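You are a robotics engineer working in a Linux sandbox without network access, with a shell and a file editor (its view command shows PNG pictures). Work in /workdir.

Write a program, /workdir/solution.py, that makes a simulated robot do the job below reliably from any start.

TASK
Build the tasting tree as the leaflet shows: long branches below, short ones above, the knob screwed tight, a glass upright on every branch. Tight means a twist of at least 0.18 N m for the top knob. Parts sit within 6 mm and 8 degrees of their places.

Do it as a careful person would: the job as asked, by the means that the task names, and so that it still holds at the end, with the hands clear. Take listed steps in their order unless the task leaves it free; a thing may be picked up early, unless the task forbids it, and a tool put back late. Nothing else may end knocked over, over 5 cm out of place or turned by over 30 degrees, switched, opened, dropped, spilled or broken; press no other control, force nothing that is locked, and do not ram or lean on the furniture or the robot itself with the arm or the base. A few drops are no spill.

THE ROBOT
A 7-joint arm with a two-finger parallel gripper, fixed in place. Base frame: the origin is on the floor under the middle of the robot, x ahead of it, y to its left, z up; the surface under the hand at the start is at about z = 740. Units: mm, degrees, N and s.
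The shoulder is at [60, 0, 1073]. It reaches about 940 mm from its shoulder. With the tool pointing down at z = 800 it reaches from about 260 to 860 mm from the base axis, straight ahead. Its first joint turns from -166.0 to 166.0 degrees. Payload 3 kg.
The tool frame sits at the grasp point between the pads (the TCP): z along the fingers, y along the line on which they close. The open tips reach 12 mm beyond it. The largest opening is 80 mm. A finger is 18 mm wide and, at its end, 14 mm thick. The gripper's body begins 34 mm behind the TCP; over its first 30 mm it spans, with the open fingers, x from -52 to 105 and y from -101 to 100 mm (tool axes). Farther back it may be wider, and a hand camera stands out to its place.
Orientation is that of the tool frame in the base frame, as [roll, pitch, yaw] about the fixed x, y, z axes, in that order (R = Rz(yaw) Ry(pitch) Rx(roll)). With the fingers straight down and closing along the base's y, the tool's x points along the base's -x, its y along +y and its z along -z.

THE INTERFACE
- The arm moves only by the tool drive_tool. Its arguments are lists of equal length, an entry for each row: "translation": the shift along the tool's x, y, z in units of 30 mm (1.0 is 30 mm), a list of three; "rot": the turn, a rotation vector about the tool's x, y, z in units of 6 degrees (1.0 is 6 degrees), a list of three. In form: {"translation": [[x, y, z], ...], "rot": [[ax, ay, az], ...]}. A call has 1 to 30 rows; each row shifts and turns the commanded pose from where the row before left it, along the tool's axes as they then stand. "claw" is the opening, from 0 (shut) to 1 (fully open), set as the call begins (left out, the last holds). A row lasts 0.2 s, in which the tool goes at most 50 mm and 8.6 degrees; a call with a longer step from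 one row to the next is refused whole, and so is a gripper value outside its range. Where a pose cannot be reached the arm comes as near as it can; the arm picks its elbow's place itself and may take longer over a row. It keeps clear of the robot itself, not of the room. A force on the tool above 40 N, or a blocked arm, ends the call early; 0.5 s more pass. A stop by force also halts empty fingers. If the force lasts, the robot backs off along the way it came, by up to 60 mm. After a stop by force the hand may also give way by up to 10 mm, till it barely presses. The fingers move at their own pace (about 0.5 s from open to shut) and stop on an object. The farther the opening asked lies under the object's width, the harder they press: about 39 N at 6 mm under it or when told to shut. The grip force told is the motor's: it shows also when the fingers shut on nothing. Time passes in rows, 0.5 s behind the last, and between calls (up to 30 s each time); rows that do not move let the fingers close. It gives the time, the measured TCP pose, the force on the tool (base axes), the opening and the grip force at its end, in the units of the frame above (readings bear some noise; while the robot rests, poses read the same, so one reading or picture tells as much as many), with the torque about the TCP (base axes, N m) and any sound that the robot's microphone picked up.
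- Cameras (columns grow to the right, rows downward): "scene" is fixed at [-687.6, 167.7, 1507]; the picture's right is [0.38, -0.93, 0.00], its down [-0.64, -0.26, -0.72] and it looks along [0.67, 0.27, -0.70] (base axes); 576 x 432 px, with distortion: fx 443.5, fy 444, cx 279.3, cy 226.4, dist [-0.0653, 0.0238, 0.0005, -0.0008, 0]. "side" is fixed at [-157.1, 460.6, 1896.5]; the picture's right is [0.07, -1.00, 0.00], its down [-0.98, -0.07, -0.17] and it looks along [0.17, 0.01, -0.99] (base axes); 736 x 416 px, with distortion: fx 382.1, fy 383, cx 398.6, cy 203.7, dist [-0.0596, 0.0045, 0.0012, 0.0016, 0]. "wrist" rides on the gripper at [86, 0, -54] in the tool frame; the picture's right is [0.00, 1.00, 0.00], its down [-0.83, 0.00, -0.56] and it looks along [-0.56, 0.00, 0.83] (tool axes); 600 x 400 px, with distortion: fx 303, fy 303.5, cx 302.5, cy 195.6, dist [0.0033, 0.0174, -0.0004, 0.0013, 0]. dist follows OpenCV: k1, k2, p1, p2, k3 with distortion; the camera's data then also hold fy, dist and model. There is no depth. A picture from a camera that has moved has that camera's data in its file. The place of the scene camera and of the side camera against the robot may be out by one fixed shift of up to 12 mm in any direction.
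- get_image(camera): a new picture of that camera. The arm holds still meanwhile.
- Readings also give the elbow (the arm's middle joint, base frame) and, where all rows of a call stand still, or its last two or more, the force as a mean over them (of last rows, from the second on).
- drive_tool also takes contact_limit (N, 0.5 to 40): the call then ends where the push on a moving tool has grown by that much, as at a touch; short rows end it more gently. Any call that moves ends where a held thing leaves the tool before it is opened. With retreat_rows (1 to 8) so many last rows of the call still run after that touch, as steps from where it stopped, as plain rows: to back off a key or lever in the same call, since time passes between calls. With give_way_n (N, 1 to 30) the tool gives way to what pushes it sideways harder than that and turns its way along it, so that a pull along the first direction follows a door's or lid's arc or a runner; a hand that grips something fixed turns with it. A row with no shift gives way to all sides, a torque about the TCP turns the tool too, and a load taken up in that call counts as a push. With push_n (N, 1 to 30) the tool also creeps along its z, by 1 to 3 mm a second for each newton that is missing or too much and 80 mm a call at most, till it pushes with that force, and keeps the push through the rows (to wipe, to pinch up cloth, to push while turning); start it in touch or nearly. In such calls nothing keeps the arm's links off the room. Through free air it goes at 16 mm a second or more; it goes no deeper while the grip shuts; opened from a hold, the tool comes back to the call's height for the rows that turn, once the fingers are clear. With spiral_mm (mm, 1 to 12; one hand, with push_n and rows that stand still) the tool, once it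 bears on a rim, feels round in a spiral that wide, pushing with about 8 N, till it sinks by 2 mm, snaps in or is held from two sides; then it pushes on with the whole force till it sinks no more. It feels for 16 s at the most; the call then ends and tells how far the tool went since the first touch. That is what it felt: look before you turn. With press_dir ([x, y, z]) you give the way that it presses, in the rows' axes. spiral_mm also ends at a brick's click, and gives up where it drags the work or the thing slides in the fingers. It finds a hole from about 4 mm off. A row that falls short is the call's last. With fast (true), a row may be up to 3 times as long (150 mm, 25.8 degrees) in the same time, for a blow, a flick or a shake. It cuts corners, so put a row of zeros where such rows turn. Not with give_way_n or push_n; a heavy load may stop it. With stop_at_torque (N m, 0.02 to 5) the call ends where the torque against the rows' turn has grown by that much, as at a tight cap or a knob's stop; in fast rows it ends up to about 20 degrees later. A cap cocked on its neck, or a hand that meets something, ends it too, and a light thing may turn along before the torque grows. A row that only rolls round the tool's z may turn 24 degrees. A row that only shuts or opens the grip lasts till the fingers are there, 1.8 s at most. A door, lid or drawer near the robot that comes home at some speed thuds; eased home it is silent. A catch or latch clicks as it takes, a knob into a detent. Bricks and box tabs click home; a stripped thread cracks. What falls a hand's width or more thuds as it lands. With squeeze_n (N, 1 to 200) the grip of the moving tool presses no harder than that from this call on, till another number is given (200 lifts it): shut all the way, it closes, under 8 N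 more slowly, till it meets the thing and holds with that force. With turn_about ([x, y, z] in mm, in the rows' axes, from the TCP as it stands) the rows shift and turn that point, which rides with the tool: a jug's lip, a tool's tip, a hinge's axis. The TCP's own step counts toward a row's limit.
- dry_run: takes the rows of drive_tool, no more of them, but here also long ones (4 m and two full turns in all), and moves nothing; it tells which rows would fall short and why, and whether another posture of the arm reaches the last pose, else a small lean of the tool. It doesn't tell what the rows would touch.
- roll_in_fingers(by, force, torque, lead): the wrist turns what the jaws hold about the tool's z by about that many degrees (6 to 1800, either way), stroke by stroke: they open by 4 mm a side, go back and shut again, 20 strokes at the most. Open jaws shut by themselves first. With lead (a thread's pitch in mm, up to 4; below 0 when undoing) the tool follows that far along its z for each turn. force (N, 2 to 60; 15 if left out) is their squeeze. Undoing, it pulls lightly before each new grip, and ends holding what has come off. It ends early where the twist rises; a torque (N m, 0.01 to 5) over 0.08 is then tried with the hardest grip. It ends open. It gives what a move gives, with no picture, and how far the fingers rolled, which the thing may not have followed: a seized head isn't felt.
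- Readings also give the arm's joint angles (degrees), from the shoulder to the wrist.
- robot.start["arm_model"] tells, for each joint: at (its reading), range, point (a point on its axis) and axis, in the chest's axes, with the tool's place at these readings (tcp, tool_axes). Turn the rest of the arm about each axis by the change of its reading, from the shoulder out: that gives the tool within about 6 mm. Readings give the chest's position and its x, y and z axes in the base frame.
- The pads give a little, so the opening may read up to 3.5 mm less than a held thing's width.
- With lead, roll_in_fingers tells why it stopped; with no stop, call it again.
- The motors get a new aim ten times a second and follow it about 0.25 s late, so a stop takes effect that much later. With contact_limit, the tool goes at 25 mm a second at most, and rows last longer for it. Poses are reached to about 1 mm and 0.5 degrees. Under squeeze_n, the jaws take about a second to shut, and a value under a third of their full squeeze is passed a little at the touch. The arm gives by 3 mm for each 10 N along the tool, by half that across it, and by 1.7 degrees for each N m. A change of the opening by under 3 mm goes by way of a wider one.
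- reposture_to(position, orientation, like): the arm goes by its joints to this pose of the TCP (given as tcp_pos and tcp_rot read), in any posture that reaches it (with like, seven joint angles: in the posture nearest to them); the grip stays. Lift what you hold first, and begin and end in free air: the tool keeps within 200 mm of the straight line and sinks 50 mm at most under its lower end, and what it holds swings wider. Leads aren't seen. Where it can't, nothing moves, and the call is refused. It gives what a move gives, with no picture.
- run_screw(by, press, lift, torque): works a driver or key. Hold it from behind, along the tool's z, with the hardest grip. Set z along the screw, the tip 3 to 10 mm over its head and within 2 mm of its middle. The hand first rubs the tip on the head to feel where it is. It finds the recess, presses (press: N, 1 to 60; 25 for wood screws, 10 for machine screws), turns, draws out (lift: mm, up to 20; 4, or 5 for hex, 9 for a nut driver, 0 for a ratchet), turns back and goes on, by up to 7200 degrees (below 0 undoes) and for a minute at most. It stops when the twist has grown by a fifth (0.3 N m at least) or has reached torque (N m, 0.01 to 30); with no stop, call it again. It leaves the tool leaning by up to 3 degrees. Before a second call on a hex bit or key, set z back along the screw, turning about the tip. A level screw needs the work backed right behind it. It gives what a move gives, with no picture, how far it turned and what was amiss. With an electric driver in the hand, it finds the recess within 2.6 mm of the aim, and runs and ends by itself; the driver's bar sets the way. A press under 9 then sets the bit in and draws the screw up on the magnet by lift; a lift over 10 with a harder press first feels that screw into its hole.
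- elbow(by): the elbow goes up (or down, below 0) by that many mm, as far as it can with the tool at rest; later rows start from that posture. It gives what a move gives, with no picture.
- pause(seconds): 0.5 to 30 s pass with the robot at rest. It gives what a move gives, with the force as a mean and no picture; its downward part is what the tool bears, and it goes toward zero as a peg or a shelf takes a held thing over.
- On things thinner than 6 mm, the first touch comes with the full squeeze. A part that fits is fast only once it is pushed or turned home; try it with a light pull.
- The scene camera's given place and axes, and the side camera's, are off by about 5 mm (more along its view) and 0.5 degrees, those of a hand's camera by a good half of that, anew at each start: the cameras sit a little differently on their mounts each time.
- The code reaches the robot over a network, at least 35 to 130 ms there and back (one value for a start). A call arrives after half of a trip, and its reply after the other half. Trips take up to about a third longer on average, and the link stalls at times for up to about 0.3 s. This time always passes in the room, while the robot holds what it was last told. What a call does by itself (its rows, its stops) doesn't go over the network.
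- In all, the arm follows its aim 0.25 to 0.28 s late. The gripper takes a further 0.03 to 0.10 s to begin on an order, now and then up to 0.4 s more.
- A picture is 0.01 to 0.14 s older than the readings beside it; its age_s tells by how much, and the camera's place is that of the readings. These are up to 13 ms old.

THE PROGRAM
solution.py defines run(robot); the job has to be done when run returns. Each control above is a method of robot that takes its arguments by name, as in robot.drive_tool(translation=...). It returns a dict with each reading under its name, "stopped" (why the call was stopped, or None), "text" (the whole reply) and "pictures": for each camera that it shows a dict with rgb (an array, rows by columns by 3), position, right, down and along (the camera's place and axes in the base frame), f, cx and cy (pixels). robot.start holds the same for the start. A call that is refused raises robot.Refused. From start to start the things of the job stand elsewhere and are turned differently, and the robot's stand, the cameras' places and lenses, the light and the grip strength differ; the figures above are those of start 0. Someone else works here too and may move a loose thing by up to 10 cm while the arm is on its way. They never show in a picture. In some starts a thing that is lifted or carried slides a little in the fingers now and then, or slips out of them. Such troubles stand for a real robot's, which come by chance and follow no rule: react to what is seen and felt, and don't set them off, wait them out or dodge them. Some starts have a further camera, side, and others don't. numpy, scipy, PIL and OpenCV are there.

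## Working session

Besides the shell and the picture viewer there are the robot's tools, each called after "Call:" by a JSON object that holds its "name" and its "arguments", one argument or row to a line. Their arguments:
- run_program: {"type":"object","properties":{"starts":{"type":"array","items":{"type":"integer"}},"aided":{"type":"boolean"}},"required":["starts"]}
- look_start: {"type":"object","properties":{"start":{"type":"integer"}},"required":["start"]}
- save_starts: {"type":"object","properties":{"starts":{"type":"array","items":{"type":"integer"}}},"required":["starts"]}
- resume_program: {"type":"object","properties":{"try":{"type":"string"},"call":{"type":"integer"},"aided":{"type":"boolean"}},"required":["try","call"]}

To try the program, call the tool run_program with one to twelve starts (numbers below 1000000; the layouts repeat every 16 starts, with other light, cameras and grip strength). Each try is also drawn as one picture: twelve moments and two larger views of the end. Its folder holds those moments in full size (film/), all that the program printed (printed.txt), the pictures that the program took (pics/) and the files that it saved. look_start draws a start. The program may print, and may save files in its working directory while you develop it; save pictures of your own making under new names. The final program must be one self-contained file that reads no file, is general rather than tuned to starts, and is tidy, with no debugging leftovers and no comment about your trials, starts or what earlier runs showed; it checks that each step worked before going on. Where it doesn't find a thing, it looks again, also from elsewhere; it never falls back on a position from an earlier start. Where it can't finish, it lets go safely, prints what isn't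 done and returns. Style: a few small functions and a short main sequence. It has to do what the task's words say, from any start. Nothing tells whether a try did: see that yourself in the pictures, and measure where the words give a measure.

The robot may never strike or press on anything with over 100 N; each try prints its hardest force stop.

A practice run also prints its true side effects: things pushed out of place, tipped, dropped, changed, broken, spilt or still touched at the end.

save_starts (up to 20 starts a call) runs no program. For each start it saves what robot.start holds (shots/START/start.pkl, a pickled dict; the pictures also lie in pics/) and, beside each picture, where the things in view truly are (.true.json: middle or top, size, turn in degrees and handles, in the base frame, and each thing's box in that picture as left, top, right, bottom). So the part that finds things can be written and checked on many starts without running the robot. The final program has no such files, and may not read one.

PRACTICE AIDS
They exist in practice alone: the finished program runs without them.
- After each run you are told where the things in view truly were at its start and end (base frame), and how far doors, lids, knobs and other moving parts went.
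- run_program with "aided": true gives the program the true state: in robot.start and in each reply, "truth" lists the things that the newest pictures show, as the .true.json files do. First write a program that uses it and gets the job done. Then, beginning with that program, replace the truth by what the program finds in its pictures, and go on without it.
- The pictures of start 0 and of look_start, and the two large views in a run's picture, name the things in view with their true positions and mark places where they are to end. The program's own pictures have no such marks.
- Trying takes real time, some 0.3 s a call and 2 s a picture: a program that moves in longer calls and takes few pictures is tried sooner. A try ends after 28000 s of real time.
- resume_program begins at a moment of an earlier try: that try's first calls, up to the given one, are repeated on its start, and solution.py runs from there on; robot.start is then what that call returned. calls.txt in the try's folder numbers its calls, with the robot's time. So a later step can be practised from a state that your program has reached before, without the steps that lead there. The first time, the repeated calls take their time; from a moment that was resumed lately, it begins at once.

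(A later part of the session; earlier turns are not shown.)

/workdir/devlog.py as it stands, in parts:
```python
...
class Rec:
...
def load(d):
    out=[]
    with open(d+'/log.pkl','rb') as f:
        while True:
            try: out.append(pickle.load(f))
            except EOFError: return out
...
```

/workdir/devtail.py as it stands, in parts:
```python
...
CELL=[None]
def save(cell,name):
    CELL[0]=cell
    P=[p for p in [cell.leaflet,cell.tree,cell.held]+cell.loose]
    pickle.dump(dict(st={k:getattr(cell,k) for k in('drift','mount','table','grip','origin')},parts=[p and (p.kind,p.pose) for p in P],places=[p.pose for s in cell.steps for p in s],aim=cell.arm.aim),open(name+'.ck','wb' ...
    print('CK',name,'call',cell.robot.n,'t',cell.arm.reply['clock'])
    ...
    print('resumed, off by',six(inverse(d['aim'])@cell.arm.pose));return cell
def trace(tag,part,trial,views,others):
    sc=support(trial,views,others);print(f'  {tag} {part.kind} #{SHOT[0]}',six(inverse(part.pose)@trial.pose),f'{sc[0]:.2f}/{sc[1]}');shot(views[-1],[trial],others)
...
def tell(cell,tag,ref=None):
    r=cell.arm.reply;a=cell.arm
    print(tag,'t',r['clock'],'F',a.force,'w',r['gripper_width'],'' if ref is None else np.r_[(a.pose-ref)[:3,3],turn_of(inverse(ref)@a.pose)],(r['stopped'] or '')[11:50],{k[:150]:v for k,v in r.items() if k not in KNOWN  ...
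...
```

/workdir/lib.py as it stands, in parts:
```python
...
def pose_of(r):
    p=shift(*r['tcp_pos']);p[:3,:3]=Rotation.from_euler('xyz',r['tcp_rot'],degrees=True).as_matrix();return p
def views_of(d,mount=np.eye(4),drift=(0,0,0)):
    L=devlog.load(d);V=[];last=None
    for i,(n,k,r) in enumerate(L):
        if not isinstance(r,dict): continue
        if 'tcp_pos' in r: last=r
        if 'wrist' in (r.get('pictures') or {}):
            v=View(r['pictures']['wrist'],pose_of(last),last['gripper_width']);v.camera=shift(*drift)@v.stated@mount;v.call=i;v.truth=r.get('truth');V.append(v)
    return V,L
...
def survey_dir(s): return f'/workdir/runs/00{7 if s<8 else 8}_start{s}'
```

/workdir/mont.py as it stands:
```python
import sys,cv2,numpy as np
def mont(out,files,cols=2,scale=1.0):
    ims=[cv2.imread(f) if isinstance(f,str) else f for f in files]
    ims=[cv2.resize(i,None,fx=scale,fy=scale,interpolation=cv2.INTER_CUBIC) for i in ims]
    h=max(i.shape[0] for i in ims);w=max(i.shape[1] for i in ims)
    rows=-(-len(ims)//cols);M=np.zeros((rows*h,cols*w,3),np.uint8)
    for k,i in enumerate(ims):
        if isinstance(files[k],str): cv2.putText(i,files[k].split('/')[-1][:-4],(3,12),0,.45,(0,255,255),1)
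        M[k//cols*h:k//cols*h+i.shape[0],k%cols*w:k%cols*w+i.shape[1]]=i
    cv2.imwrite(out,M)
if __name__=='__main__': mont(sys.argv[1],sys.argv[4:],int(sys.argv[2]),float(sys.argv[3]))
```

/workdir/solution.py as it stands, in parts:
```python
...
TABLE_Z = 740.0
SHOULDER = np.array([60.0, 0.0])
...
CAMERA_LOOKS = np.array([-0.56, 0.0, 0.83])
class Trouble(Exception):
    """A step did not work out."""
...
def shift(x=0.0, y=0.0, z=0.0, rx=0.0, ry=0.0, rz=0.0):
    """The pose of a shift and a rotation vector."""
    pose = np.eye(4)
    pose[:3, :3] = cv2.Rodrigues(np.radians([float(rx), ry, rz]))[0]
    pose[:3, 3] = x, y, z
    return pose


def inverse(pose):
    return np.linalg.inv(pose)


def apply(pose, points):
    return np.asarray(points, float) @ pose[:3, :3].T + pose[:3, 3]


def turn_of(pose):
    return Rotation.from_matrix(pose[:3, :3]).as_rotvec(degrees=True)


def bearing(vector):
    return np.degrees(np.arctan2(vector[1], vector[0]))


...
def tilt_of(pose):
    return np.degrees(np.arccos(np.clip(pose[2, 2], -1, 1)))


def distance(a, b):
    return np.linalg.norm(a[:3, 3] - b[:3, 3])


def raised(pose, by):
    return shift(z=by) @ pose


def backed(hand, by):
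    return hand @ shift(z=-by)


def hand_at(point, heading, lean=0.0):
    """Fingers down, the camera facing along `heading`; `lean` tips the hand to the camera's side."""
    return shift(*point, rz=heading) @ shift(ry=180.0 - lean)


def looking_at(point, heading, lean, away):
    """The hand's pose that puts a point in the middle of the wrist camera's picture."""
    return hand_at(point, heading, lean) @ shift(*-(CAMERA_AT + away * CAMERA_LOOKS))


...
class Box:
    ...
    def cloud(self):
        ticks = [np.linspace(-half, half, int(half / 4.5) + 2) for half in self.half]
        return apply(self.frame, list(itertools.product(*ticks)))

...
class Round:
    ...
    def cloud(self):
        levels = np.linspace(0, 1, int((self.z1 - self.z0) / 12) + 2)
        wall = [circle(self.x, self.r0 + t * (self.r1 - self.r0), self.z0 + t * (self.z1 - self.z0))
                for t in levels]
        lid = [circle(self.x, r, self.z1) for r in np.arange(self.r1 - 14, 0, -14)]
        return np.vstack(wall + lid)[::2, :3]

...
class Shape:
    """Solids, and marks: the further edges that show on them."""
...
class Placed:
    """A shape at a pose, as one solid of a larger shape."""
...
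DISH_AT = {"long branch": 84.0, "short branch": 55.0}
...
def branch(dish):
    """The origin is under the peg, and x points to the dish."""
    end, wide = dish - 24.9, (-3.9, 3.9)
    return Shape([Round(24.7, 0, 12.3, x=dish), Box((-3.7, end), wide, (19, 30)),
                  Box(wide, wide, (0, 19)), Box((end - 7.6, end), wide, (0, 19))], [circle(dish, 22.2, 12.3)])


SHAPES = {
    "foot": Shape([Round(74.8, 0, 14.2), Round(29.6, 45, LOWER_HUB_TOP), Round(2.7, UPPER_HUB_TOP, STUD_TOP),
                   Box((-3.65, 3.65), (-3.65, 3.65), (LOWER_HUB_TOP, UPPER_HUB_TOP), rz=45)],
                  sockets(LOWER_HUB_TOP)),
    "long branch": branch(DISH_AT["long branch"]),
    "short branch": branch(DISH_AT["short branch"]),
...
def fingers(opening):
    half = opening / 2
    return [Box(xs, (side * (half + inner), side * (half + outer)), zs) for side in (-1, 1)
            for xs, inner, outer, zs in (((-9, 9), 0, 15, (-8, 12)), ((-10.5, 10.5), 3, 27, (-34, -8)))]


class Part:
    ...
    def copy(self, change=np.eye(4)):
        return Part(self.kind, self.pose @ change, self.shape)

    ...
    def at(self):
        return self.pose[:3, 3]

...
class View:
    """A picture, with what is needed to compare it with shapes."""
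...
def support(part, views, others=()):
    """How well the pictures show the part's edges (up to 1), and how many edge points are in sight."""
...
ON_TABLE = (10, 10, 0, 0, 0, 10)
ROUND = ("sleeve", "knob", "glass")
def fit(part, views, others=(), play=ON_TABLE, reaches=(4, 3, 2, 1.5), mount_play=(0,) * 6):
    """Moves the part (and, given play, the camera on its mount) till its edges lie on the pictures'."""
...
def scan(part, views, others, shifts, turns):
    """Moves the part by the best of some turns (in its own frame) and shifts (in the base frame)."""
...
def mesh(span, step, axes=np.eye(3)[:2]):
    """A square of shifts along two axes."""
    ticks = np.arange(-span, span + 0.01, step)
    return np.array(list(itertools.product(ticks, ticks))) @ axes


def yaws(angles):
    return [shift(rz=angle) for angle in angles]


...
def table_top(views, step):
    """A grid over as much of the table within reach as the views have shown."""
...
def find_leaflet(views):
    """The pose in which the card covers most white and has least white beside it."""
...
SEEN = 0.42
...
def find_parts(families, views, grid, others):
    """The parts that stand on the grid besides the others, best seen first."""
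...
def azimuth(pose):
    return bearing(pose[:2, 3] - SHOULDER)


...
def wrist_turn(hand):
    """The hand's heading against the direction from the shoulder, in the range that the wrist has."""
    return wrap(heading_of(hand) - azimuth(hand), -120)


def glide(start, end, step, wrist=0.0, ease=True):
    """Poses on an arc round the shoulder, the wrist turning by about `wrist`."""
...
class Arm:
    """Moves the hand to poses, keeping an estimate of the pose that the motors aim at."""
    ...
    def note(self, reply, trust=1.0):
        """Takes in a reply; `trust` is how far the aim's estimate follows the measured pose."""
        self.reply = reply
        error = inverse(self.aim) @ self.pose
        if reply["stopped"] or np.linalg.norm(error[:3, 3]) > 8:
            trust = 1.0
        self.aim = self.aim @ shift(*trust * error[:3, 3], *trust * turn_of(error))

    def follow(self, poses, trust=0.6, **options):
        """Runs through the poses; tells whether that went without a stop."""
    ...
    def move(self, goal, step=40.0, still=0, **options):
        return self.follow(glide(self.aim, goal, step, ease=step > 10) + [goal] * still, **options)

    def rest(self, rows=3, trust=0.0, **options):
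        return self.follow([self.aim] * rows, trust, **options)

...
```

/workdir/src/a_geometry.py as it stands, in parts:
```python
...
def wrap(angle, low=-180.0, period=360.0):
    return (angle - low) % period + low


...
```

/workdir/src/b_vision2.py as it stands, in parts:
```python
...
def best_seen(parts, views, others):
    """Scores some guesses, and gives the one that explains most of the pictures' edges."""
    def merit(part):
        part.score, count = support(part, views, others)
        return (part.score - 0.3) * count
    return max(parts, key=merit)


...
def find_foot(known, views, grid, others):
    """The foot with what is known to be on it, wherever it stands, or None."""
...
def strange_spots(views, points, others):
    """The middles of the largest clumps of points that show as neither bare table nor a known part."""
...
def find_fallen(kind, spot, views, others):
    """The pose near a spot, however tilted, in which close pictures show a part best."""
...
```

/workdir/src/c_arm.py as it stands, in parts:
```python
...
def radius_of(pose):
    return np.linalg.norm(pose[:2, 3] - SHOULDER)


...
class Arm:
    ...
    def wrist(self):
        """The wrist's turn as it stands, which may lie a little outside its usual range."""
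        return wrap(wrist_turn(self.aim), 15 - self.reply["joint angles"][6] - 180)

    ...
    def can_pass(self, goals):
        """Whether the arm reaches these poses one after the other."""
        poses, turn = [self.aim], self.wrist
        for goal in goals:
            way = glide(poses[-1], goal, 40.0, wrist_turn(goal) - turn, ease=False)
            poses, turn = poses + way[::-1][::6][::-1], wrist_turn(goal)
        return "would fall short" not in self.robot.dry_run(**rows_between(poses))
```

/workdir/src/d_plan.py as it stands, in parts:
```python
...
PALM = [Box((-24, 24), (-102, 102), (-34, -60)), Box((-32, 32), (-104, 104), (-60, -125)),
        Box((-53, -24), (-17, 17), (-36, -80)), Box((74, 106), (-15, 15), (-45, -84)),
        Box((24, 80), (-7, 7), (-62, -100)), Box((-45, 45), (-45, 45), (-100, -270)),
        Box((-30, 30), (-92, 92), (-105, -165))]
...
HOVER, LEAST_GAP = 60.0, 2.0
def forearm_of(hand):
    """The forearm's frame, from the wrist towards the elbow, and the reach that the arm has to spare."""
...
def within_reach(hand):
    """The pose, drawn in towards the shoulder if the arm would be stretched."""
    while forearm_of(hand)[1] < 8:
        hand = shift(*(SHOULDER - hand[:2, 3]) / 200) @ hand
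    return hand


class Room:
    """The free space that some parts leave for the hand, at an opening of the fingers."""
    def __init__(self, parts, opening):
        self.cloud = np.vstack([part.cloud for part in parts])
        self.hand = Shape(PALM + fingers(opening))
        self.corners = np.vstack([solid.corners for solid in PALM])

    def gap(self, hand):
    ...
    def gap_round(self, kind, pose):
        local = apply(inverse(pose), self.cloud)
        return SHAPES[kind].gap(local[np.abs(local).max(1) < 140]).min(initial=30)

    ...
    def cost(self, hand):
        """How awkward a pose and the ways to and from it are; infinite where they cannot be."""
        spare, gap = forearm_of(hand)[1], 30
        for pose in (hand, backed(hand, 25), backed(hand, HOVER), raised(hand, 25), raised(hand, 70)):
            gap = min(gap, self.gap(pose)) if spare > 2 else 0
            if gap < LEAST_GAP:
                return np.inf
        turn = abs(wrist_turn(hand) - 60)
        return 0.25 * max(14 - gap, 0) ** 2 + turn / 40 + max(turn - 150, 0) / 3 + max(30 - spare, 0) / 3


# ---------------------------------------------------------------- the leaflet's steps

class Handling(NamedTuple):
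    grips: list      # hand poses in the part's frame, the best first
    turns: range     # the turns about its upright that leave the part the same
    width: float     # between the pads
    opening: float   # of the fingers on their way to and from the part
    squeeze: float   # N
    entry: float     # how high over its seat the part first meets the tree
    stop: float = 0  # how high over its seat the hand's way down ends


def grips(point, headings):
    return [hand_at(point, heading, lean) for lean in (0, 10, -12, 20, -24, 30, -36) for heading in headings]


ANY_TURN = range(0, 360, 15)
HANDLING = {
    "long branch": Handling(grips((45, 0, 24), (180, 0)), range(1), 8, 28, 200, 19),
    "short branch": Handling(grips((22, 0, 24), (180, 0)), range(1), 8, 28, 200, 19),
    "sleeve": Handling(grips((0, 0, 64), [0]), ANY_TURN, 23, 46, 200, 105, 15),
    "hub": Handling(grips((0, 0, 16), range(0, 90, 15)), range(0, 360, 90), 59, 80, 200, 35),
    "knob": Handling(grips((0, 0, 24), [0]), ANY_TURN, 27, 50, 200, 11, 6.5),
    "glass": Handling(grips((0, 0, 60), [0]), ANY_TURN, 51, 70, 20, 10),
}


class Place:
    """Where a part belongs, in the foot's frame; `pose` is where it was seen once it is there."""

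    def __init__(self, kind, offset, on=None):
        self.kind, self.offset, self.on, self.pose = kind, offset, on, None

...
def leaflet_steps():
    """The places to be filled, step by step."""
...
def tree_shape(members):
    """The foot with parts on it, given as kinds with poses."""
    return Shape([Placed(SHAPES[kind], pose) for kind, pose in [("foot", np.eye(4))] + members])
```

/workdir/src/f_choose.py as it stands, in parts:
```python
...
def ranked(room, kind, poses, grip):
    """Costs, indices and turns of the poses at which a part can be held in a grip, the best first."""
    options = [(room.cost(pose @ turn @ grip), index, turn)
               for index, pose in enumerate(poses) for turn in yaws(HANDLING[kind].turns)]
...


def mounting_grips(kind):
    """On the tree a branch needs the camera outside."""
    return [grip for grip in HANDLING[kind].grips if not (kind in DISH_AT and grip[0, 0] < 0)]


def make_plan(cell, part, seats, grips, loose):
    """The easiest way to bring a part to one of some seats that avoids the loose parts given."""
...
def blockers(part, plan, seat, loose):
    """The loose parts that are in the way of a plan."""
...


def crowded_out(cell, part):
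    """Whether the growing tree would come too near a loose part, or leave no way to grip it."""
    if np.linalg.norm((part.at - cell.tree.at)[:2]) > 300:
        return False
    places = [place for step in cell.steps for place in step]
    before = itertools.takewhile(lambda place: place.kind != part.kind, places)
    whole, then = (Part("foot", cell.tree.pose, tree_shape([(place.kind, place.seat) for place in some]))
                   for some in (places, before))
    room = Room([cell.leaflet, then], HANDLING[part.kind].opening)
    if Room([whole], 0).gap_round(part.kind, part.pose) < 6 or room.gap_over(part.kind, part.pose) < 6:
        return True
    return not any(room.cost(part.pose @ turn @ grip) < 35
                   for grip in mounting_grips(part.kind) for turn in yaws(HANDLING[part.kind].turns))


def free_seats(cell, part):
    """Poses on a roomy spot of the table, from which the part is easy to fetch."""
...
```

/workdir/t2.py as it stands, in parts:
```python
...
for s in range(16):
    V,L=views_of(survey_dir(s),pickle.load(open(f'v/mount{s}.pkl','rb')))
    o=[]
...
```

```bash
cd /workdir; python - <<'E'
def sub(f,a,b,n=1):
    s=open(f).read();assert a in s,(f,a);open(f,'w').write(s.replace(a,b,n))
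f='src/d_plan.py'
sub(f,'''        self.corners = np.vstack([solid.corners for solid in PALM])
''','''        self.corners, self.tips = (np.vstack([solid.corners for solid in some]) for some in (PALM, fingers(opening)))
''')
sub(f,'''        spare, gap = forearm_of(hand)[1], 30
        for pose in (hand, backed(hand, 25), backed(hand, HOVER), raised(hand, 25), raised(hand, 70)):
            gap = min(gap, self.gap(pose)) if spare > 2 else 0
            if gap < LEAST_GAP:
                return np.inf
        turn = abs(wrist_turn(hand) - 60)
        return 0.25 * max(14 - gap, 0) ** 2 + turn / 40 + max(turn - 150, 0) / 3 + max(30 - spare, 0) / 3
''','''        spare, gap = forearm_of(hand)[1], 30
        if spare < 2 or apply(hand, self.tips)[:, 2].min() < TABLE_Z or abs(hand[2, 1]) > 0.6:
            return np.inf
        for pose in (hand, backed(hand, 25), backed(hand, HOVER), raised(hand, 25), raised(hand, 70)):
            gap = min(gap, self.gap(pose))
            if gap < LEAST_GAP:
                return np.inf
        turn = abs(wrist_turn(hand) - 60)
        return (0.25 * max(14 - gap, 0) ** 2 + turn / 40 + max(turn - 150, 0) / 3 + max(30 - spare, 0) / 3
                + 20 * abs(hand[2, 1]))
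''')
sub(f,'''    stop: float = 0  # how high over its seat the hand's way down ends


def grips(point, headings):
    return [hand_at(point, heading, lean) for lean in (0, 10, -12, 20, -24, 30, -36) for heading in headings]
''','''    stop: float = 0  # how high over its seat the hand's way down ends
    pace: float = 38  # mm a row, while it is carried


def grips(point, headings, leans=(0, 10, -12, 20, -24, 30, -36)):
    return [hand_at(point, heading, lean) for lean in leans for heading in headings]
''')
sub(f,'''200, 105, 15),''','''200, 105, 15, 25),''')
sub(f,'''200, 11, 6.5),''','''200, 11, 6.5, 25),''')
sub(f,'''    "glass": Handling(grips((0, 0, 60), [0]), ANY_TURN, 51, 70, 20, 10),
}
''','''    "glass": Handling(grips((0, 0, 60), [0]), ANY_TURN, 51, 70, 20, 10),
}
LYING_GRIPS = {kind: grips(point, [0], (-66, -74))
               for kind, point in (("sleeve", (6, 0, 50)), ("knob", (4.5, 0, 25)), ("glass", (2, 0, 50)))}
''')
sub(f,'''    def __init__(self, kind, offset, on=None):''','''    def __init__(self, kind, offset, on=None):''')
E
cat > src/e_cell.py <<'E'
# ---------------------------------------------------------------- the work place

SWEEPS = ((495, 0, -17), (600, 60, -25), (420, 170, -34))
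SEATED = (1, 1, 1, 0.3, 1, 1)
KNOB_TRAVEL = 5.5


def climb(hand, level):
    """Poses from the hand's up to a level: straight up, or partly inwards where the reach ends."""
    top = raised(hand, level - hand[2, 3])
    if top[2, 3] < hand[2, 3] + 2:
        return [hand]
    if forearm_of(top)[1] > 8 or top[2, 3] < TABLE_Z + 170:
        return [hand, top]
    return [hand, raised(hand, max(TABLE_Z + 150 - hand[2, 3], 2)), within_reach(top)]


def legs(corners):
    return [pose for a, b in zip(corners, corners[1:]) for pose in glide(a, b, 30.0)]


class Cell:
    """The arm, and what is known of the things round it."""

    def __init__(self, robot):
        self.robot, self.arm = robot, Arm(robot)
        self.drift, self.mount, self.calibrated = np.eye(4), np.eye(4), False
        self.steps, self.tight = leaflet_steps(), False
        self.leaflet, self.tree, self.loose, self.table = None, None, [], None
        self.held, self.grip, self.origin = None, None, None

    def places(self, filled):
        return [place for step in self.steps for place in step if (place.pose is not None) == filled]

    def due(self):
        """The empty places of the first step that is not done."""
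        return next(filter(None, ([place for place in step if place.pose is None] for step in self.steps)), [])

    def missing(self):
        return (collections.Counter(place.kind for place in self.places(False))
                - collections.Counter(part.kind for part in self.loose))

    def besides(self, *parts):
        return [part for part in [self.leaflet, self.tree, self.held] + self.loose if part and part not in parts]

    def fill(self, place, pose):
        place.pose = pose
        self.tree.shape = tree_shape([(place.kind, place.pose) for place in self.places(True)])

    # ------------------------------------------------------------ moving about

    def top(self):
        return self.tree.cloud[:, 2].max() if self.tree else TABLE_Z + 250

    def level(self):
        """The height of the hand at which it, and what it holds, pass over the tree."""
        return self.top() + 25 + (self.grip[2, 3] if self.held else 15)

    def clears(self, hands, parts):
        """Whether the hand at these poses, and what it holds, keep well off the parts."""
        if self.leaflet is None:
            return True
        room = Room([part for part in parts if part], 80)
        return all(room.gap(hand) > 10 and (
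            not self.held or room.gap_round(self.held.kind, hand @ inverse(self.grip)) > 10) for hand in hands)

    def way_to(self, goal):
        """Up, across where the leaflet lets the hand pass, and down."""
        step = HANDLING[self.held.kind].pace if self.held else 45.0
        for level in self.level() + np.arange(0, 200, 20):
            up, down = (climb(pose, level) for pose in (self.arm.aim, goal))
            *across, end = glide(up[-1], down[-1], step, wrist_turn(goal) - self.arm.wrist)
            across = [within_reach(hand) for hand in across] + [end]
            if self.clears(across, [self.leaflet]):
                break
        return legs(up) + across + legs(down[::-1])

    def travel(self, goal, **options):
        """Goes to a pose over the top of things; tells whether the hand got there."""
        for _ in range(2):
            self.arm.follow(self.way_to(goal), **options)
            if self.arm.reply["stopped"]:
                raise Trouble("a move was stopped: %s" % self.arm.reply["stopped"])
            if distance(self.arm.pose, goal) < 8 and np.linalg.norm(turn_of(inverse(goal) @ self.arm.pose)) < 3:
                return True
        return False

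    # ------------------------------------------------------------ looking

    def look(self):
        view = View(self.robot.get_image(camera="wrist")["pictures"]["wrist"], self.arm.pose, self.arm.opening)
        view.camera = self.drift @ view.stated @ self.mount
        if self.held:
            self.held.pose = view.hand @ inverse(self.grip)
        return view

    def look_from(self, hand, **options):
        """A picture from a pose, or from as near it as the reach, the tree and the leaflet allow."""
        for _ in range(20):
            if self.clears([within_reach(hand)], [self.leaflet, self.tree]):
                break
            hand = hand @ shift(*-15 * CAMERA_LOOKS)
        self.travel(within_reach(hand), **options)
        return self.look()

    def look_round(self, point):
        """Close pictures of a point from four sides."""
        outward = bearing(point[:2] - SHOULDER)
        return [self.look_from(looking_at(point, outward + heading, lean, 250), claw=1.0)
                for heading, lean in ((170, 0), (90, -25), (0, 0), (-80, -25))]

    def overview(self, radius, turn, lean):
        """Pictures from high above, along the table as far as it is seen to go."""
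        fixed = [View(picture) for name, picture in self.robot.start["pictures"].items() if name != "wrist"]
        angles, views = list(np.arange(-40.0, 111, 25)), []
        while True:
            top = table_top(fixed + views, 25.0)[:, :2] - SHOULDER
            spans = bearing(top[np.hypot(*top.T) < 750].T)
            over = [angle for angle in angles if spans.min() + 5 < angle < spans.max() - 5]
            if not over:
                return views
            now = azimuth(self.arm.pose)
            angle = min(over if views else (over[0], over[-1]), key=lambda angle: abs(angle - now))
            angles.remove(angle)
            point = apply(shift(*SHOULDER, rz=angle), [radius, 0, TABLE_Z + 445])
            views.append(self.look_from(hand_at(point, angle + turn, lean), claw=1.0))

    # ------------------------------------------------------------ taking stock

    def refit(self, part, views, span=6.0, play=ON_TABLE):
        """Takes a part's pose from pictures, if they show it near where it was."""
        trial, others = part.copy(), self.besides(part)
        scan(trial, views, others, mesh(span, 1.0), yaws([0] if part.kind in ROUND else [0, -4, 4]))
        if not part.fallen:
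            fit(trial, views, others, play)
        trace("refit", part, trial, views, others)  #dev
        if support(trial, views, others)[0] < SEEN:
            return False
        part.pose = trial.pose
        return True

    def check(self, place, views):
        """Records, and tells, whether the pictures show a part sitting in a place."""
        self.fill(place, None)
        seat = raised(self.tree.pose @ place.seat, KNOB_TRAVEL * (place.kind == "knob" and not self.tight))
        part = Part(place.kind, seat)
        if self.refit(part, views, 3.0, SEATED) and distance(part.pose, seat) < 4.5 and tilt_of(part.pose) < 5:
            self.fill(place, inverse(self.tree.pose) @ part.pose if place.kind in DISH_AT else place.seat)
        return place.pose is not None

    def calibrate(self, views):
        """Finds how the camera sits on the hand, from pictures of the bare foot from four sides."""
        equations = np.vstack([np.hstack([np.eye(3), -view.hand[:3, :3]]) for view in views] + [np.eye(6)[2:3]])
        offsets = np.concatenate([view.hand[:3, 3] - view.stated[:3, 3] for view in views] + [[0]])
        drift, foot = shift(*np.linalg.lstsq(equations, offsets, rcond=None)[0][:3]), self.tree.copy()
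        for view in views:
            view.camera = drift @ view.stated
        scan(foot, views, [], mesh(9, 1.5), yaws([0]))
        fit(foot, views, play=(5, 5, 3, 0, 0, 5), reaches=(8, 6, 4, 3, 2, 1.5, 1.5), mount_play=(3, 3, 5, .5, .5, .5))
        trace("calibrate", self.tree, foot, views, [])  #dev
        if min(support(foot, [view])[0] for view in views) < 0.55:
            raise Trouble("the foot did not stay in its place")
        self.drift, self.mount = drift, inverse(drift @ views[0].stated) @ views[0].camera
        self.tree.pose, self.calibrated = foot.pose, True

    def inspect(self):
        """Takes the tree's pose from close pictures, and checks its glasses and the places that are due."""
        views = self.look_round(np.r_[self.tree.at[:2], self.top() - 105])
        if not self.calibrated:
            self.calibrate(views)
        elif not self.refit(self.tree, views):
            raise Trouble("the tree did not stay in its place")
        for place in itertools.chain(*self.steps):
            if place in self.due() or place.kind == "glass" and place.pose is not None:
                self.check(place, views)
        return views

    def find_tree(self, views, grid):
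        """Tells whether the pictures show the foot, in its old place or anywhere else."""
        if self.places(True) and self.refit(self.tree, views):
            return True
        found = find_foot(self.tree or Part("foot", np.eye(4)), views, grid, [self.leaflet])
        if found and self.calibrated:
            found.pose[2, 3] = self.tree.at[2]
        self.tree = found or self.tree
        return found is not None

    def search_fallen(self, views):
        """Looks closely at what stands out from the table and the tree, for parts that are missing."""
        near = self.tree.at + mesh(150, 6.0)
        points = np.vstack([table_top(views, 6.0) + [0, 0, z] for z in (10, 22)]
                           + [near + [0, 0, z] for z in range(34, 200, 12)])
        for spot in strange_spots(views, points, self.besides()):
            if self.missing():
                close = self.look_round(spot)
                others = [other for other in self.besides() if other is self.leaflet
                          or np.linalg.norm(other.at - spot) < 280]
                part = best_seen([find_fallen(kind, spot, close, others) for kind in self.missing()], close, others)
                trace("fallen", Part(part.kind, shift(*spot)), part, close, others)  #dev
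                if part.score > SEEN:
                    self.loose.append(part)

    def survey(self):
        """Finds the leaflet, the tree and the loose parts, from other sides too if some are missing."""
        seen, close, self.loose = [], [], []
        for sweep in SWEEPS:
            views = self.overview(*sweep)
            seen += views
            self.leaflet, self.table, grid = find_leaflet(seen), table_top(seen, 20.0), table_top(seen, 3.0)
            if not close and self.find_tree(views, grid):
                close = self.inspect()
                for view in seen:
                    view.camera = self.drift @ view.stated @ self.mount
            if close:
                grid[:, 2] = self.table[:, 2] = self.tree.at[2]
                self.loose += find_parts(self.missing(), views, grid, self.besides())
                if self.missing() and sweep != SWEEPS[0]:
                    self.search_fallen(seen + close)
                if not self.missing():
                    return
        if not close:
            raise Trouble("the foot was not found")
E
python - <<'E'
def sub(f,a,b,n=1):
    s=open(f).read();assert a in s,(f,a);open(f,'w').write(s.replace(a,b,n))
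f='/workdir/src/f_choose.py'
sub(f,'''def mounting_grips(kind):
    """On the tree a branch needs the camera outside."""
    return [grip for grip in HANDLING[kind].grips if not (kind in DISH_AT and grip[0, 0] < 0)]
''','''def lies(part):
    return part.kind in ROUND and tilt_of(part.pose) > 45


def grips_for(part):
    return LYING_GRIPS[part.kind] if lies(part) else HANDLING[part.kind].grips


def mounting_grips(part):
    """On the tree a branch needs the camera outside."""
    return [grip for grip in grips_for(part) if not (part.kind in DISH_AT and grip[0, 0] < 0)]
''')
sub(f,'''for grip in mounting_grips(part.kind) for''','''for grip in mounting_grips(part) for''')
sub(f,'''    places = [place for step in cell.steps for place in step]
''','''    places = list(itertools.chain(*cell.steps))
''')
E
cat > src/g_steps.py <<'E'
# ---------------------------------------------------------------- handling parts

PITCH, TWIST = 1.25, 0.26


def check_hold(arm, kind):
    if abs(arm.opening - HANDLING[kind].width) > 4.5:
        raise Trouble("the %s is not between the fingers" % kind)


def check_grip(cell, view):
    """Takes the held part's pose in the fingers from a picture; it may have slid or swung there."""
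    kind, rated = cell.held.kind, []
    check_hold(cell.arm, kind)
    shape = Shape([Placed(SHAPES[kind], inverse(cell.grip))])
    for search in (False, True):
        held = Part(kind, view.hand, shape)
        if search:
            shifts = mesh(12, 1.0, np.array([[0, 0, 1.0], view.hand[:3, 0] / 2])) - [0, 0, 9]
            scan(held, [view], [], shifts, [shift(ry=angle) for angle in range(-36, 37, 3)])
        fit(held, [view], play=(3, 0.5, 3, 0.5, 4, 1), reaches=(8, 6, 4, 3, 2))
        rated.append((support(held, [view])[0] - 0.03 * search, held.pose @ inverse(cell.grip)))
        if rated[0][0] > 0.6:
            break
    score, pose = max(rated, key=lambda pair: pair[0])
    trace("inhand", cell.held, Part(kind, pose), [view], [])  #dev
    if score < 0.35:
        raise Trouble("the %s is not seen in the fingers" % kind)
    cell.held.pose, cell.grip = pose, inverse(pose) @ view.hand


def align(arm, goal):
    """Steps up to a pose till the hand stands there well."""
    for _ in range(3):
        if not arm.move(goal, 4.0, still=2, contact_limit=6):
            raise Trouble("the hand met something")
        if np.linalg.norm((arm.pose - goal)[:2, 3]) < 0.9:
            return


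def reach_for(cell, part, grip):
    """Brings the open fingers round a part, after a look at it from close by; gives the hand's goal."""
    arm = cell.arm
    if not cell.travel(backed(part.pose @ grip, HOVER), claw=HANDLING[part.kind].opening / 80):
        raise Trouble("the %s is out of reach" % part.kind)
    if not cell.refit(part, [cell.look()]):
        raise Trouble("the %s is not where it was" % part.kind)
    goal = part.pose @ grip
    if not arm.follow(glide(arm.aim, backed(goal, 35), 5.0, ease=False)
                      + glide(backed(goal, 35), goal, 5.0, ease=False) + [goal], contact_limit=4):
        raise Trouble("the hand met something on its way to the %s" % part.kind)
    return goal


def pick(cell, part, plan):
    arm = cell.arm
    part.pose = plan.pick
    goal = reach_for(cell, part, plan.grip)
    arm.rest(5, claw=0.0, squeeze_n=HANDLING[part.kind].squeeze)
    tell(cell, "shut", goal)  #dev
    check_hold(arm, part.kind)
    cell.loose.remove(part)
    cell.held, cell.grip, cell.origin = part, inverse(part.pose) @ arm.pose, goal
    cell.grip[:3, 3] -= cell.grip[:3, 1] * (cell.grip[:3, 1] @ (cell.grip - plan.grip)[:3, 3])
    if not arm.move(raised(arm.aim, 20), 5.0, contact_limit=8):
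        cell.held = None
        raise Trouble("the %s did not come up" % part.kind)
    check_hold(arm, part.kind)


def back_off(arm):
    arm.follow(glide(arm.aim, backed(arm.aim, 20), 5.0, ease=False)
               + glide(backed(arm.aim, 20), backed(arm.aim, HOVER), 15.0))


def release(cell):
    cell.arm.rest(4, claw=HANDLING[cell.held.kind].opening / 80)
    cell.held = None
    back_off(cell.arm)


def set_down(cell, goal):
    """Stands the held part on the table, where the hand's pose for that is about known."""
    arm = cell.arm
    if not cell.travel(raised(goal, 85)):
        raise Trouble("the place for the %s is out of reach" % cell.held.kind)
    if arm.move(raised(goal, 8), 5.0, contact_limit=4):
        arm.move(raised(goal, -8), 1.5, contact_limit=3)
    tell(cell, "set down", goal)  #dev
    release(cell)


def park(cell, part):
    """Stands a loose part on a free spot of the table; tells whether there was a way to do that."""
    seats = free_seats(cell, part)
    plan = make_plan(cell, part, seats, grips_for(part), [p for p in cell.loose if p is not part])
    if plan is None or part.parked > 1:
        return False
    print("Moving a %s to a free spot." % part.kind)
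    pick(cell, part, plan)
    seat = seats[plan.index] @ plan.turn
    if part.fallen:
        check_grip(cell, cell.look_from(raised(seat @ cell.grip, 85)))
    set_down(cell, seat @ cell.grip)
    part.pose, part.fallen, part.parked = seat, False, part.parked + 1
    cell.loose.append(part)
    if not cell.refit(part, [cell.look()]):
        raise Trouble("the %s did not stay where it was put" % part.kind)
    return True


def look_at_tree(cell, hand):
    """From beside the pose, where the held part hides little, checks the grip and the tree's place."""
    room = Room([cell.leaflet], 80)
    high = raised(hand, cell.level() - hand[2, 3])
    sides = [high @ shift(y=side) for side in (-125, 125)]
    view = cell.look_from(min(sides, key=lambda side: room.cost(side) + distance(side, cell.arm.aim) / 100))
    check_grip(cell, view)
    known = cell.tree.pose
    if not cell.refit(cell.tree, [view], 8.0):
        raise Trouble("the tree is not where it was")
    if distance(cell.tree.pose, known) < 2 and abs(turn_of(inverse(known) @ cell.tree.pose)[2]) < 1.5:
        cell.tree.pose = known


def push_home(cell, seat):
    """Pushes the held part down, feeling for the hole where it gets no farther; tells whether it is home."""
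    arm, kind = cell.arm, cell.held.kind
    way, height, spirals = HANDLING[kind], np.inf, 0 if kind == "glass" else 2

    def way_left():
        return (arm.pose @ inverse(cell.grip) - seat)[2, 3] - way.stop

    for limit in (4, 6, 6, 6, 6, 6):
        upright = seat @ shift(ry=-0.7 * (kind in DISH_AT))
        upright[:3, 3] = (arm.aim @ inverse(cell.grip))[:3, 3]
        end = raised(upright, seat[2, 3] + way.stop - 4 - upright[2, 3])
        poses = glide(upright @ cell.grip, end @ cell.grip, 3.0 if way.entry > 50 else 1.5, ease=False)
        arm.follow(poses + poses[-1:], give_way_n=1, contact_limit=limit)
        tell(cell, "pushed", seat @ cell.grip)  #dev
        check_hold(arm, kind)
        stuck = way_left() > height - 1.5
        if way_left() < (min(4.5, (way.entry - way.stop) / 2) if stuck else 2.2):
            return True
        if stuck and not spirals:
            return False
        if stuck:
            spirals -= 1
            arm.rest(5, 1.0, push_n=4, spiral_mm=4, press_dir=(-arm.aim[2, :3]).tolist())
            tell(cell, "spiral", seat @ cell.grip)  #dev
        height = way_left()
        if height < 2.2:
            return True
    return False


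def lower(cell, seat):
    """Brings the held part down on its seat, or else up again; tells whether it is home."""
    arm, kind = cell.arm, cell.held.kind
    entry = HANDLING[kind].entry
    if not cell.travel(raised(seat @ cell.grip, max(cell.level() - (seat @ cell.grip)[2, 3], entry + 8))):
        raise Trouble("the place of the %s is out of reach" % kind)
    if not arm.move(raised(seat @ cell.grip, entry + 8), 5.0, contact_limit=5):
        raise Trouble("the %s met something over the tree" % kind)
    view = cell.look()
    check_grip(cell, view)
    print("  tree under the hand %.2f/%d" % support(cell.tree, [view], [cell.held]))  #dev
    if support(cell.tree, [view], [cell.held])[0] < 0.25:
        raise Trouble("the tree is not under the hand")
    align(arm, raised(seat @ cell.grip, entry + 4))
    if push_home(cell, seat):
        return True
    arm.move(raised(arm.aim, seat[2, 3] + entry + 8 - (arm.aim @ inverse(cell.grip))[2, 3]), 3.0)
    return False


def mount(cell, part, place, plan):
    """Fetches a part, puts it in its place on the tree, and checks that it sits there."""
    pick(cell, part, plan)
    for _ in range(3):
        look_at_tree(cell, cell.tree.pose @ place.seat @ plan.turn @ cell.grip)
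        if lower(cell, cell.tree.pose @ place.seat @ plan.turn):
            release(cell)
            if not cell.check(place, [cell.look()]):
                raise Trouble("the %s does not sit in its place" % part.kind)
            return
    raise Trouble("the %s would not go in" % part.kind)


def roll_tight(cell):
    """Starts the gripped knob on its thread, and rolls it down; tells whether it was tight twice running."""
    arm, stops = cell.arm, 0
    arm.follow([arm.aim @ shift(rz=min(7.5 * row, 60)) for row in range(1, 11)], 1.0, push_n=4, stop_at_torque=0.1)
    for _ in range(8):
        tell(cell, "roll", cell.tree.pose)  #dev
        arm.note(cell.robot.roll_in_fingers(by=1080, force=15, lead=PITCH, torque=TWIST))
        stops = stops + 1 if "torque asked" in (arm.reply["stopped"] or "") else 0
        if stops == 2:
            return True
    return False


def tighten(cell, place):
    """Screws down the knob that stands on the stud, and checks that it has gone down."""
    arm, grip = cell.arm, HANDLING["knob"].grips[0]
    seat = raised(cell.tree.pose @ place.seat, KNOB_TRAVEL)
    options = ranked(Room([cell.leaflet], 50), "knob", [seat], grip)
    if not options or not cell.travel(backed(seat @ options[0][2] @ grip, 40), claw=0.6):
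        raise Trouble("the knob on the tree is out of reach")
    if support(Part("knob", seat), [cell.look()])[0] < 0.1 and not cell.check(place, [cell.look()]):
        raise Trouble("the knob is not on the stud")
    align(arm, seat @ options[0][2] @ grip)
    arm.rest(5, claw=0.0, squeeze_n=200)
    check_hold(arm, "knob")
    cell.tight = roll_tight(cell)
    tell(cell, "rolled", cell.tree.pose)  #dev
    back_off(arm)
    if not (cell.check(place, [cell.look()]) and cell.tight):
        raise Trouble("the knob is not screwed down tight")
E
cat > src/h_main.py <<'E'
# ---------------------------------------------------------------- the job

MOST_SETBACKS = 4


def advance(cell):
    """Puts the next part on the tree, or else clears the way for it."""
    places = cell.due()
    kind = places[0].kind
    seats = [raised(cell.tree.pose @ place.seat, HANDLING[kind].stop) for place in places]
    parts = sorted((part for part in cell.loose if part.kind == kind), key=lambda p: distance(p.pose, cell.tree.pose))
    for part in parts:
        plan = make_plan(cell, part, seats, mounting_grips(part), [p for p in cell.loose if p is not part])
        if plan:
            return mount(cell, part, places[plan.index], plan)
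    for part in parts:
        plan = make_plan(cell, part, seats, mounting_grips(part), [])
        others = [p for p in cell.loose if p is not part]
        if any(park(cell, p) for p in (blockers(part, plan, seats[plan.index], others) if plan else []) + [part]):
            return
    raise Trouble("found no %s that can be brought to the tree" % kind)


def clear_hand(cell):
    """Puts back what is still in the hand, opens it, and lifts it clear."""
    arm = cell.arm
    if cell.held and arm.opening > 3:
        set_down(cell, cell.origin)
    cell.held = None
    arm.rest(3, claw=min(arm.opening + 10, 80) / 80)
    arm.follow(legs(climb(arm.aim, cell.level())))


def build(cell):
    """Looks at everything afresh, does the steps that are left, and inspects the tree."""
    clear_hand(cell)
    cell.survey()
    print([p.kind[0] for p in cell.loose])  #dev
    for part in list(cell.loose):
        if part.fallen or crowded_out(cell, part):
            park(cell, part)
    while cell.due():
        save(cell)  #dev
        knob = next((place for place in cell.places(True) if place.kind == "knob"), None)
        if knob and not cell.tight:
            tighten(cell, knob)
        else:
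            advance(cell)
    cell.inspect()
    if cell.due():
        raise Trouble("a glass is no longer in its place")


def give_up(cell):
    try:
        clear_hand(cell)
    except (Trouble, cell.robot.Refused) as trouble:
        print("The hand could not be cleared: %s." % trouble)
    left = collections.Counter(place.kind for place in cell.places(False))
    notes = ["%d x %s not in place" % (count, kind) for kind, count in left.items()]
    print("Not done: %s." % ("; ".join(notes + ["the knob is not tight"] * (not cell.tight)) or "the last inspection"))


def run(robot):
    robot = devlog.Rec(robot)  #dev
    cell, setbacks = Cell(robot), collections.Counter()
    while max(setbacks.values(), default=0) < MOST_SETBACKS:
        try:
            build(cell)
            print("The tree is built, with the knob tight and a glass on every branch.")
            return
        except (Trouble, robot.Refused) as trouble:
            print("Setback: %s." % trouble)
            setbacks[len(cell.places(True))] += 1
    give_up(cell)
E
cat > mk.sh <<'E'
#!/bin/bash
# builds solution.py from the sources: "final" strips the development lines; otherwise the dev tail and experiment files are added
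cd /workdir; python - "$@" <<'P'
import glob,sys
parts=[open(f).read().rstrip('\n') for f in sorted(glob.glob('src/[a-y]_*.py'))]
if sys.argv[1:]==['final']: parts=['\n'.join(l for l in p.split('\n') if not l.endswith('#dev')) for p in parts]
else: parts+=[open(f).read() for f in ['devtail.py']+sys.argv[1:]]
open('solution.py','w').write('\n\n\n'.join(parts)+'\n')
P
python -m py_compile solution.py
E
python - <<'E'
s=open('/workdir/devtail.py').read()
i,j=s.index('def save('),s.index('def trace(')
s=s[:i]+'''T0=time.time()
def save(cell,name=None):
    name=name or 'p%d'%len(cell.places(True));P=[p for p in [cell.leaflet,cell.tree,cell.held]+cell.loose]
    pickle.dump(dict(st={k:getattr(cell,k) for k in('drift','mount','table','grip','origin')},parts=[p and (p.kind,p.pose) for p in P],places=[p.pose for s in cell.steps for p in s],aim=cell.arm.aim),open(name+'.ck','wb'))
    print('CK',name,'call',cell.robot.n,'t',cell.arm.reply['clock'],'real',round(time.time()-T0))
'''+s[j:]
open('/workdir/devtail.py','w').write(s)
E
./mk.sh; wc -l solution.py; python - <<'E'
import pickle
for s in range(16):
    P=pickle.load(open(f'/workdir/v/parts{s}.pkl','rb'));print(s,[(k[0:2],round(sc,2)) for k,p,sc in P if sc<.6 or k in('leaflet','foot')],len(P))
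E
```

```text
1519 solution.py
0 [('fo', np.float64(0.72)), ('le', 1)] 21
1 [('fo', np.float64(0.73)), ('sh', np.float64(0.59)), ('le', 1)] 21
2 [('fo', np.float64(0.71)), ('gl', np.float64(0.6)), ('lo', np.float64(0.6)), ('sh', np.float64(0.6)), ('sh', np.float64(0.58)), ('le', 1)] 21
3 [('fo', np.float64(0.72)), ('sh', np.float64(0.56)), ('lo', np.float64(0.52)), ('le', 1)] 21
4 [('fo', np.float64(0.73)), ('lo', np.float64(0.6)), ('le', 1)] 21
5 [('fo', np.float64(0.74)), ('gl', np.float64(0.6)), ('le', 1)] 21
6 [('fo', np.float64(0.75)), ('sh', np.float64(0.54)), ('le', 1)] 21
7 [('fo', np.float64(0.74)), ('gl', np.float64(0.57)), ('le', 1)] 21
8 [('fo', np.float64(0.73)), ('lo', np.float64(0.58)), ('gl', np.float64(0.57)), ('le', 1)] 21
9 [('fo', np.float64(0.71)), ('sh', np.float64(0.58)), ('gl', np.float64(0.33)), ('le', 1)] 22
10 [('fo', np.float64(0.75)), ('gl', np.float64(0.58)), ('le', 1)] 21
11 [('fo', np.float64(0.68)), ('gl', np.float64(0.58)), ('sh', np.float64(0.52)), ('le', 1)] 21
12 [('fo', np.float64(0.71)), ('lo', np.float64(0.59)), ('gl', np.float64(0.58)), ('le', 1)] 21
13 [('fo', np.float64(0.72)), ('le', 1)] 21
14 [('fo', np.float64(0.74)), ('gl', np.float64(0.58)), ('le', 1)] 21
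15 [('fo', np.float64(0.73)), ('sh', np.float64(0.55)), ('le', 1)] 21
```

```bash
cd /workdir; python - <<'E'
def sub(f,a,b,n=1):
    s=open(f).read();assert a in s,(f,a);open(f,'w').write(s.replace(a,b,n))
sub('src/g_steps.py','''    if support(Part("knob", seat), [cell.look()])[0] < 0.1 and not cell.check(place, [cell.look()]):''','''    if not cell.check(place, [cell.look()]):''')
sub('src/e_cell.py','''KNOB_TRAVEL * (place.kind == "knob" and not self.tight))''','''0.6 * KNOB_TRAVEL * (place.kind == "knob" and not self.tight))''')
E
cat > sim.py <<'E'
"offline: the planner and the paths, on a kinematic stand-in"
from lib import *
import sys,time,builtins
def trace(*a): pass
def tell(*a): pass
def save(*a): pass
LOG=[];OUT=[]
def print(*a): OUT.append(' '.join(map(str,a)))
class Fake:
    class Refused(Exception): pass
    def __init__(s,start):
        s.pose=pose_of(start);s.w=80;s.clock=0;s.turn=wrist_turn(s.pose);s.start=s.reply();s.cell=None;s.min={}
    def reply(s):
        return dict(tcp_pos=s.pose[:3,3].tolist(),tcp_rot=Rotation.from_matrix(s.pose[:3,:3]).as_euler('xyz',degrees=True).tolist(),gripper_width=s.w,wrist_force=[0,0,0],stopped=None,clock=s.clock,**{'joint angles':[0]*6+[75-s.turn]})
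    def note(s,k,v):
        import inspect as I
        if v<s.min.get(k,(1e9,))[0]: s.min[k]=(round(float(v),1),len(s.cell.places(True)),[f.function for f in I.stack(0) if f.function in('pick','set_down','look_at_tree','lower','tighten','look_round','release')][:1])
    def drive_tool(s,translation,rot,claw=None,**k):
        assert len(translation)<=30
        c=s.cell
        if claw is not None: s.w=claw*80 if claw else 0
        if c.held and s.w==0: s.w=HANDLING[c.held.kind].width
        others=[p for p in c.besides(c.held) if p is not TARGET[0]];room=Room(others,s.w if s.w else 60)
        for t,w in zip(translation,rot):
            assert np.linalg.norm(t)*30<=50 and np.linalg.norm(w)*6<=8.6
            s.pose=s.pose@shift(*np.array(t)*30,*np.array(w)*6);s.clock+=.2
            s.turn+=wrap(wrist_turn(s.pose)-s.turn)
            if np.any(t) or np.any(w):
                if TARGET[1]: continue
                s.note('hand',room.gap(s.pose) if s.pose[2,3]>770 or room.gap(s.pose)<2 else 30);s.note('spare',forearm_of(s.pose)[1]);s.note('wrist',min(s.turn+117,245-s.turn))
                if c.held:
                    P=s.pose@inverse(c.grip);near=np.linalg.norm((P[:3,3]-c.tree.at)[:2])<110 and np.hypot(*t[:2])<.2
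                    s.note('held',Room([p for p in others if not(near and p is c.tree)],0).gap_round(c.held.kind,P))
        s.clock+=.5;return s.reply()
    def dry_run(s,translation,rot):
        p=s.pose
        for t,w in zip(translation,rot): p=p@shift(*np.array(t)*30,*np.array(w)*6)
        return {'would fall short':1} if not -117<wrist_turn(p)<240 else {}
TARGET=[None,False]
_reach=reach_for
def reach_for(cell,part,grip):
    TARGET[0]=part;return _reach(cell,part,grip)
_pick=pick
def pick(cell,part,plan):
    LOG.append((part.kind,round(float(np.degrees(np.arccos(-plan.grip[2,2]))))));_pick(cell,part,plan);TARGET[0]=None
Cell.look=lambda s:None
Cell.refit=lambda *a:True
def check_hold(*a): pass
def check_grip(*a): pass
def support(*a): return 1,100
def push_home(cell,seat): cell.arm.move(raised(seat@cell.grip,HANDLING[cell.held.kind].stop),5.);return True
def roll_tight(cell): return True
_t=tighten
def tighten(cell,place):
    TARGET[1]=True;_t(cell,place);TARGET[1]=False
def layout(s):
    try: return pickle.load(open(f'v/lay{s}.pkl','rb'))
    except FileNotFoundError: pass
    V,L=views_of(survey_dir(s),pickle.load(open(f'v/mount{s}.pkl','rb')))
    d=dict(start={k:L[0][2][k] for k in('tcp_pos','tcp_rot')},table=table_top(V[:7],20.),P=[(k,p) for k,p,sc in pickle.load(open(f'v/parts{s}.pkl','rb')) if sc>.45])
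    pickle.dump(d,open(f'v/lay{s}.pkl','wb'));return d
def simulate(s,seed=0,edit=None):
    d=layout(s);P=[Part(k,p.copy()) for k,p in d['P']];robot=Fake(d['start']);cell=robot.cell=Cell(robot);LOG.clear();OUT.clear()
    cell.leaflet=[p for p in P if p.kind=='leaflet'][0];cell.tree=[p for p in P if p.kind=='foot'][0];cell.loose=[p for p in P if p.kind not in('foot','leaflet')];cell.table=d['table']
    rng=np.random.default_rng(seed*100+s);note=''
    if seed:
        m=cell.tree if seed%2 else cell.loose[rng.integers(19)];old=m.pose;eq=ConvexHull(cell.table[:,:2]).equations
        for _ in range(300):
            m.pose=shift(rz=rng.uniform(0,360))@shift(rng.uniform(40,100));m.pose=shift(*m.pose[:3,3])@old@shift(rz=rng.uniform(-25,25))
            if Room(cell.besides(m),0).gap_round(m.kind,m.pose)>6 and (m.cloud[:,:2]@eq[:,:2].T+eq[:,2]).max()<0 and KDTree(m.cloud[:,:2]).query(cell.leaflet.cloud[:,:2])[0].min()>6: break
        else: m.pose=old
        note=f'moved {m.kind} by {distance(old,m.pose):.0f}'
    if edit: note+=edit(cell,rng)
    cell.survey=lambda:cell.look_round(np.r_[cell.tree.at[:2],cell.top()-105]);cell.inspect=cell.survey
    t=time.time();res='ok'
    try: build(cell)
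    except Trouble as e: res='FAIL '+str(e)
    builtins.print(s,seed,note,res,len(cell.places(True)),'foot r',round(radius_of(cell.tree.pose)),'parks',sum('Moving' in o for o in OUT),'t',round(robot.clock),'cpu',round(time.time()-t),robot.min,''.join(f'{k[0]}{l or ""} ' for k,l in LOG),flush=True)
    return cell
if __name__=='__main__':
    for seed in eval(sys.argv[2]):
        for s in eval(sys.argv[1]): simulate(s,seed)
E
(OMP_NUM_THREADS=1 timeout 560 python sim.py "range(0,8)" "[0]" > v/sim_a.txt 2>&1 &  OMP_NUM_THREADS=1 timeout 560 python sim.py "range(8,16)" "[0]" > v/sim_b.txt 2>&1; wait); cat v/sim_a.txt v/sim_b.txt
```

```text
['k', 's', 'h', 'l', 'l', 's', 's', 'g', 'g', 's', 'g', 'l', 'g', 'g', 'g', 's', 'l', 'g', 'g']
Moving a knob to a free spot.
Traceback (most recent call last):
  File "/workdir/sim.py", line 82, in <module>
    for s in eval(sys.argv[1]): simulate(s,seed)
                                ~~~~~~~~^^^^^^^^
  File "/workdir/sim.py", line 76, in simulate
    try: build(cell)
         ~~~~~^^^^^^
  File "/workdir/src/h_main.py", line 41, in build
    park(cell, part)
    ~~~~^^^^^^^^^^^^
  File "/workdir/src/g_steps.py", line 100, in park
    pick(cell, part, plan)
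    ~~~~^^^^^^^^^^^^^^^^^^
  File "/workdir/src/g_steps.py", line 60, in pick
    tell(cell, "shut", goal)  #dev
    ^^^^
NameError: name 'tell' is not defined. Did you mean: 'cell'?
['l', 'k', 's', 's', 's', 's', 'h', 'g', 'g', 'l', 's', 'g', 'g', 'l', 'g', 'g', 'g', 'l', 'g']
Moving a short branch to a free spot.
Traceback (most recent call last):
  File "/workdir/sim.py", line 82, in <module>
    for s in eval(sys.argv[1]): simulate(s,seed)
                                ~~~~~~~~^^^^^^^^
  File "/workdir/sim.py", line 76, in simulate
    try: build(cell)
         ~~~~~^^^^^^
  File "/workdir/src/h_main.py", line 41, in build
    park(cell, part)
    ~~~~^^^^^^^^^^^^
  File "/workdir/src/g_steps.py", line 100, in park
    pick(cell, part, plan)
    ~~~~^^^^^^^^^^^^^^^^^^
  File "/workdir/src/g_steps.py", line 60, in pick
    tell(cell, "shut", goal)  #dev
    ^^^^
NameError: name 'tell' is not defined. Did you mean: 'cell'?
```

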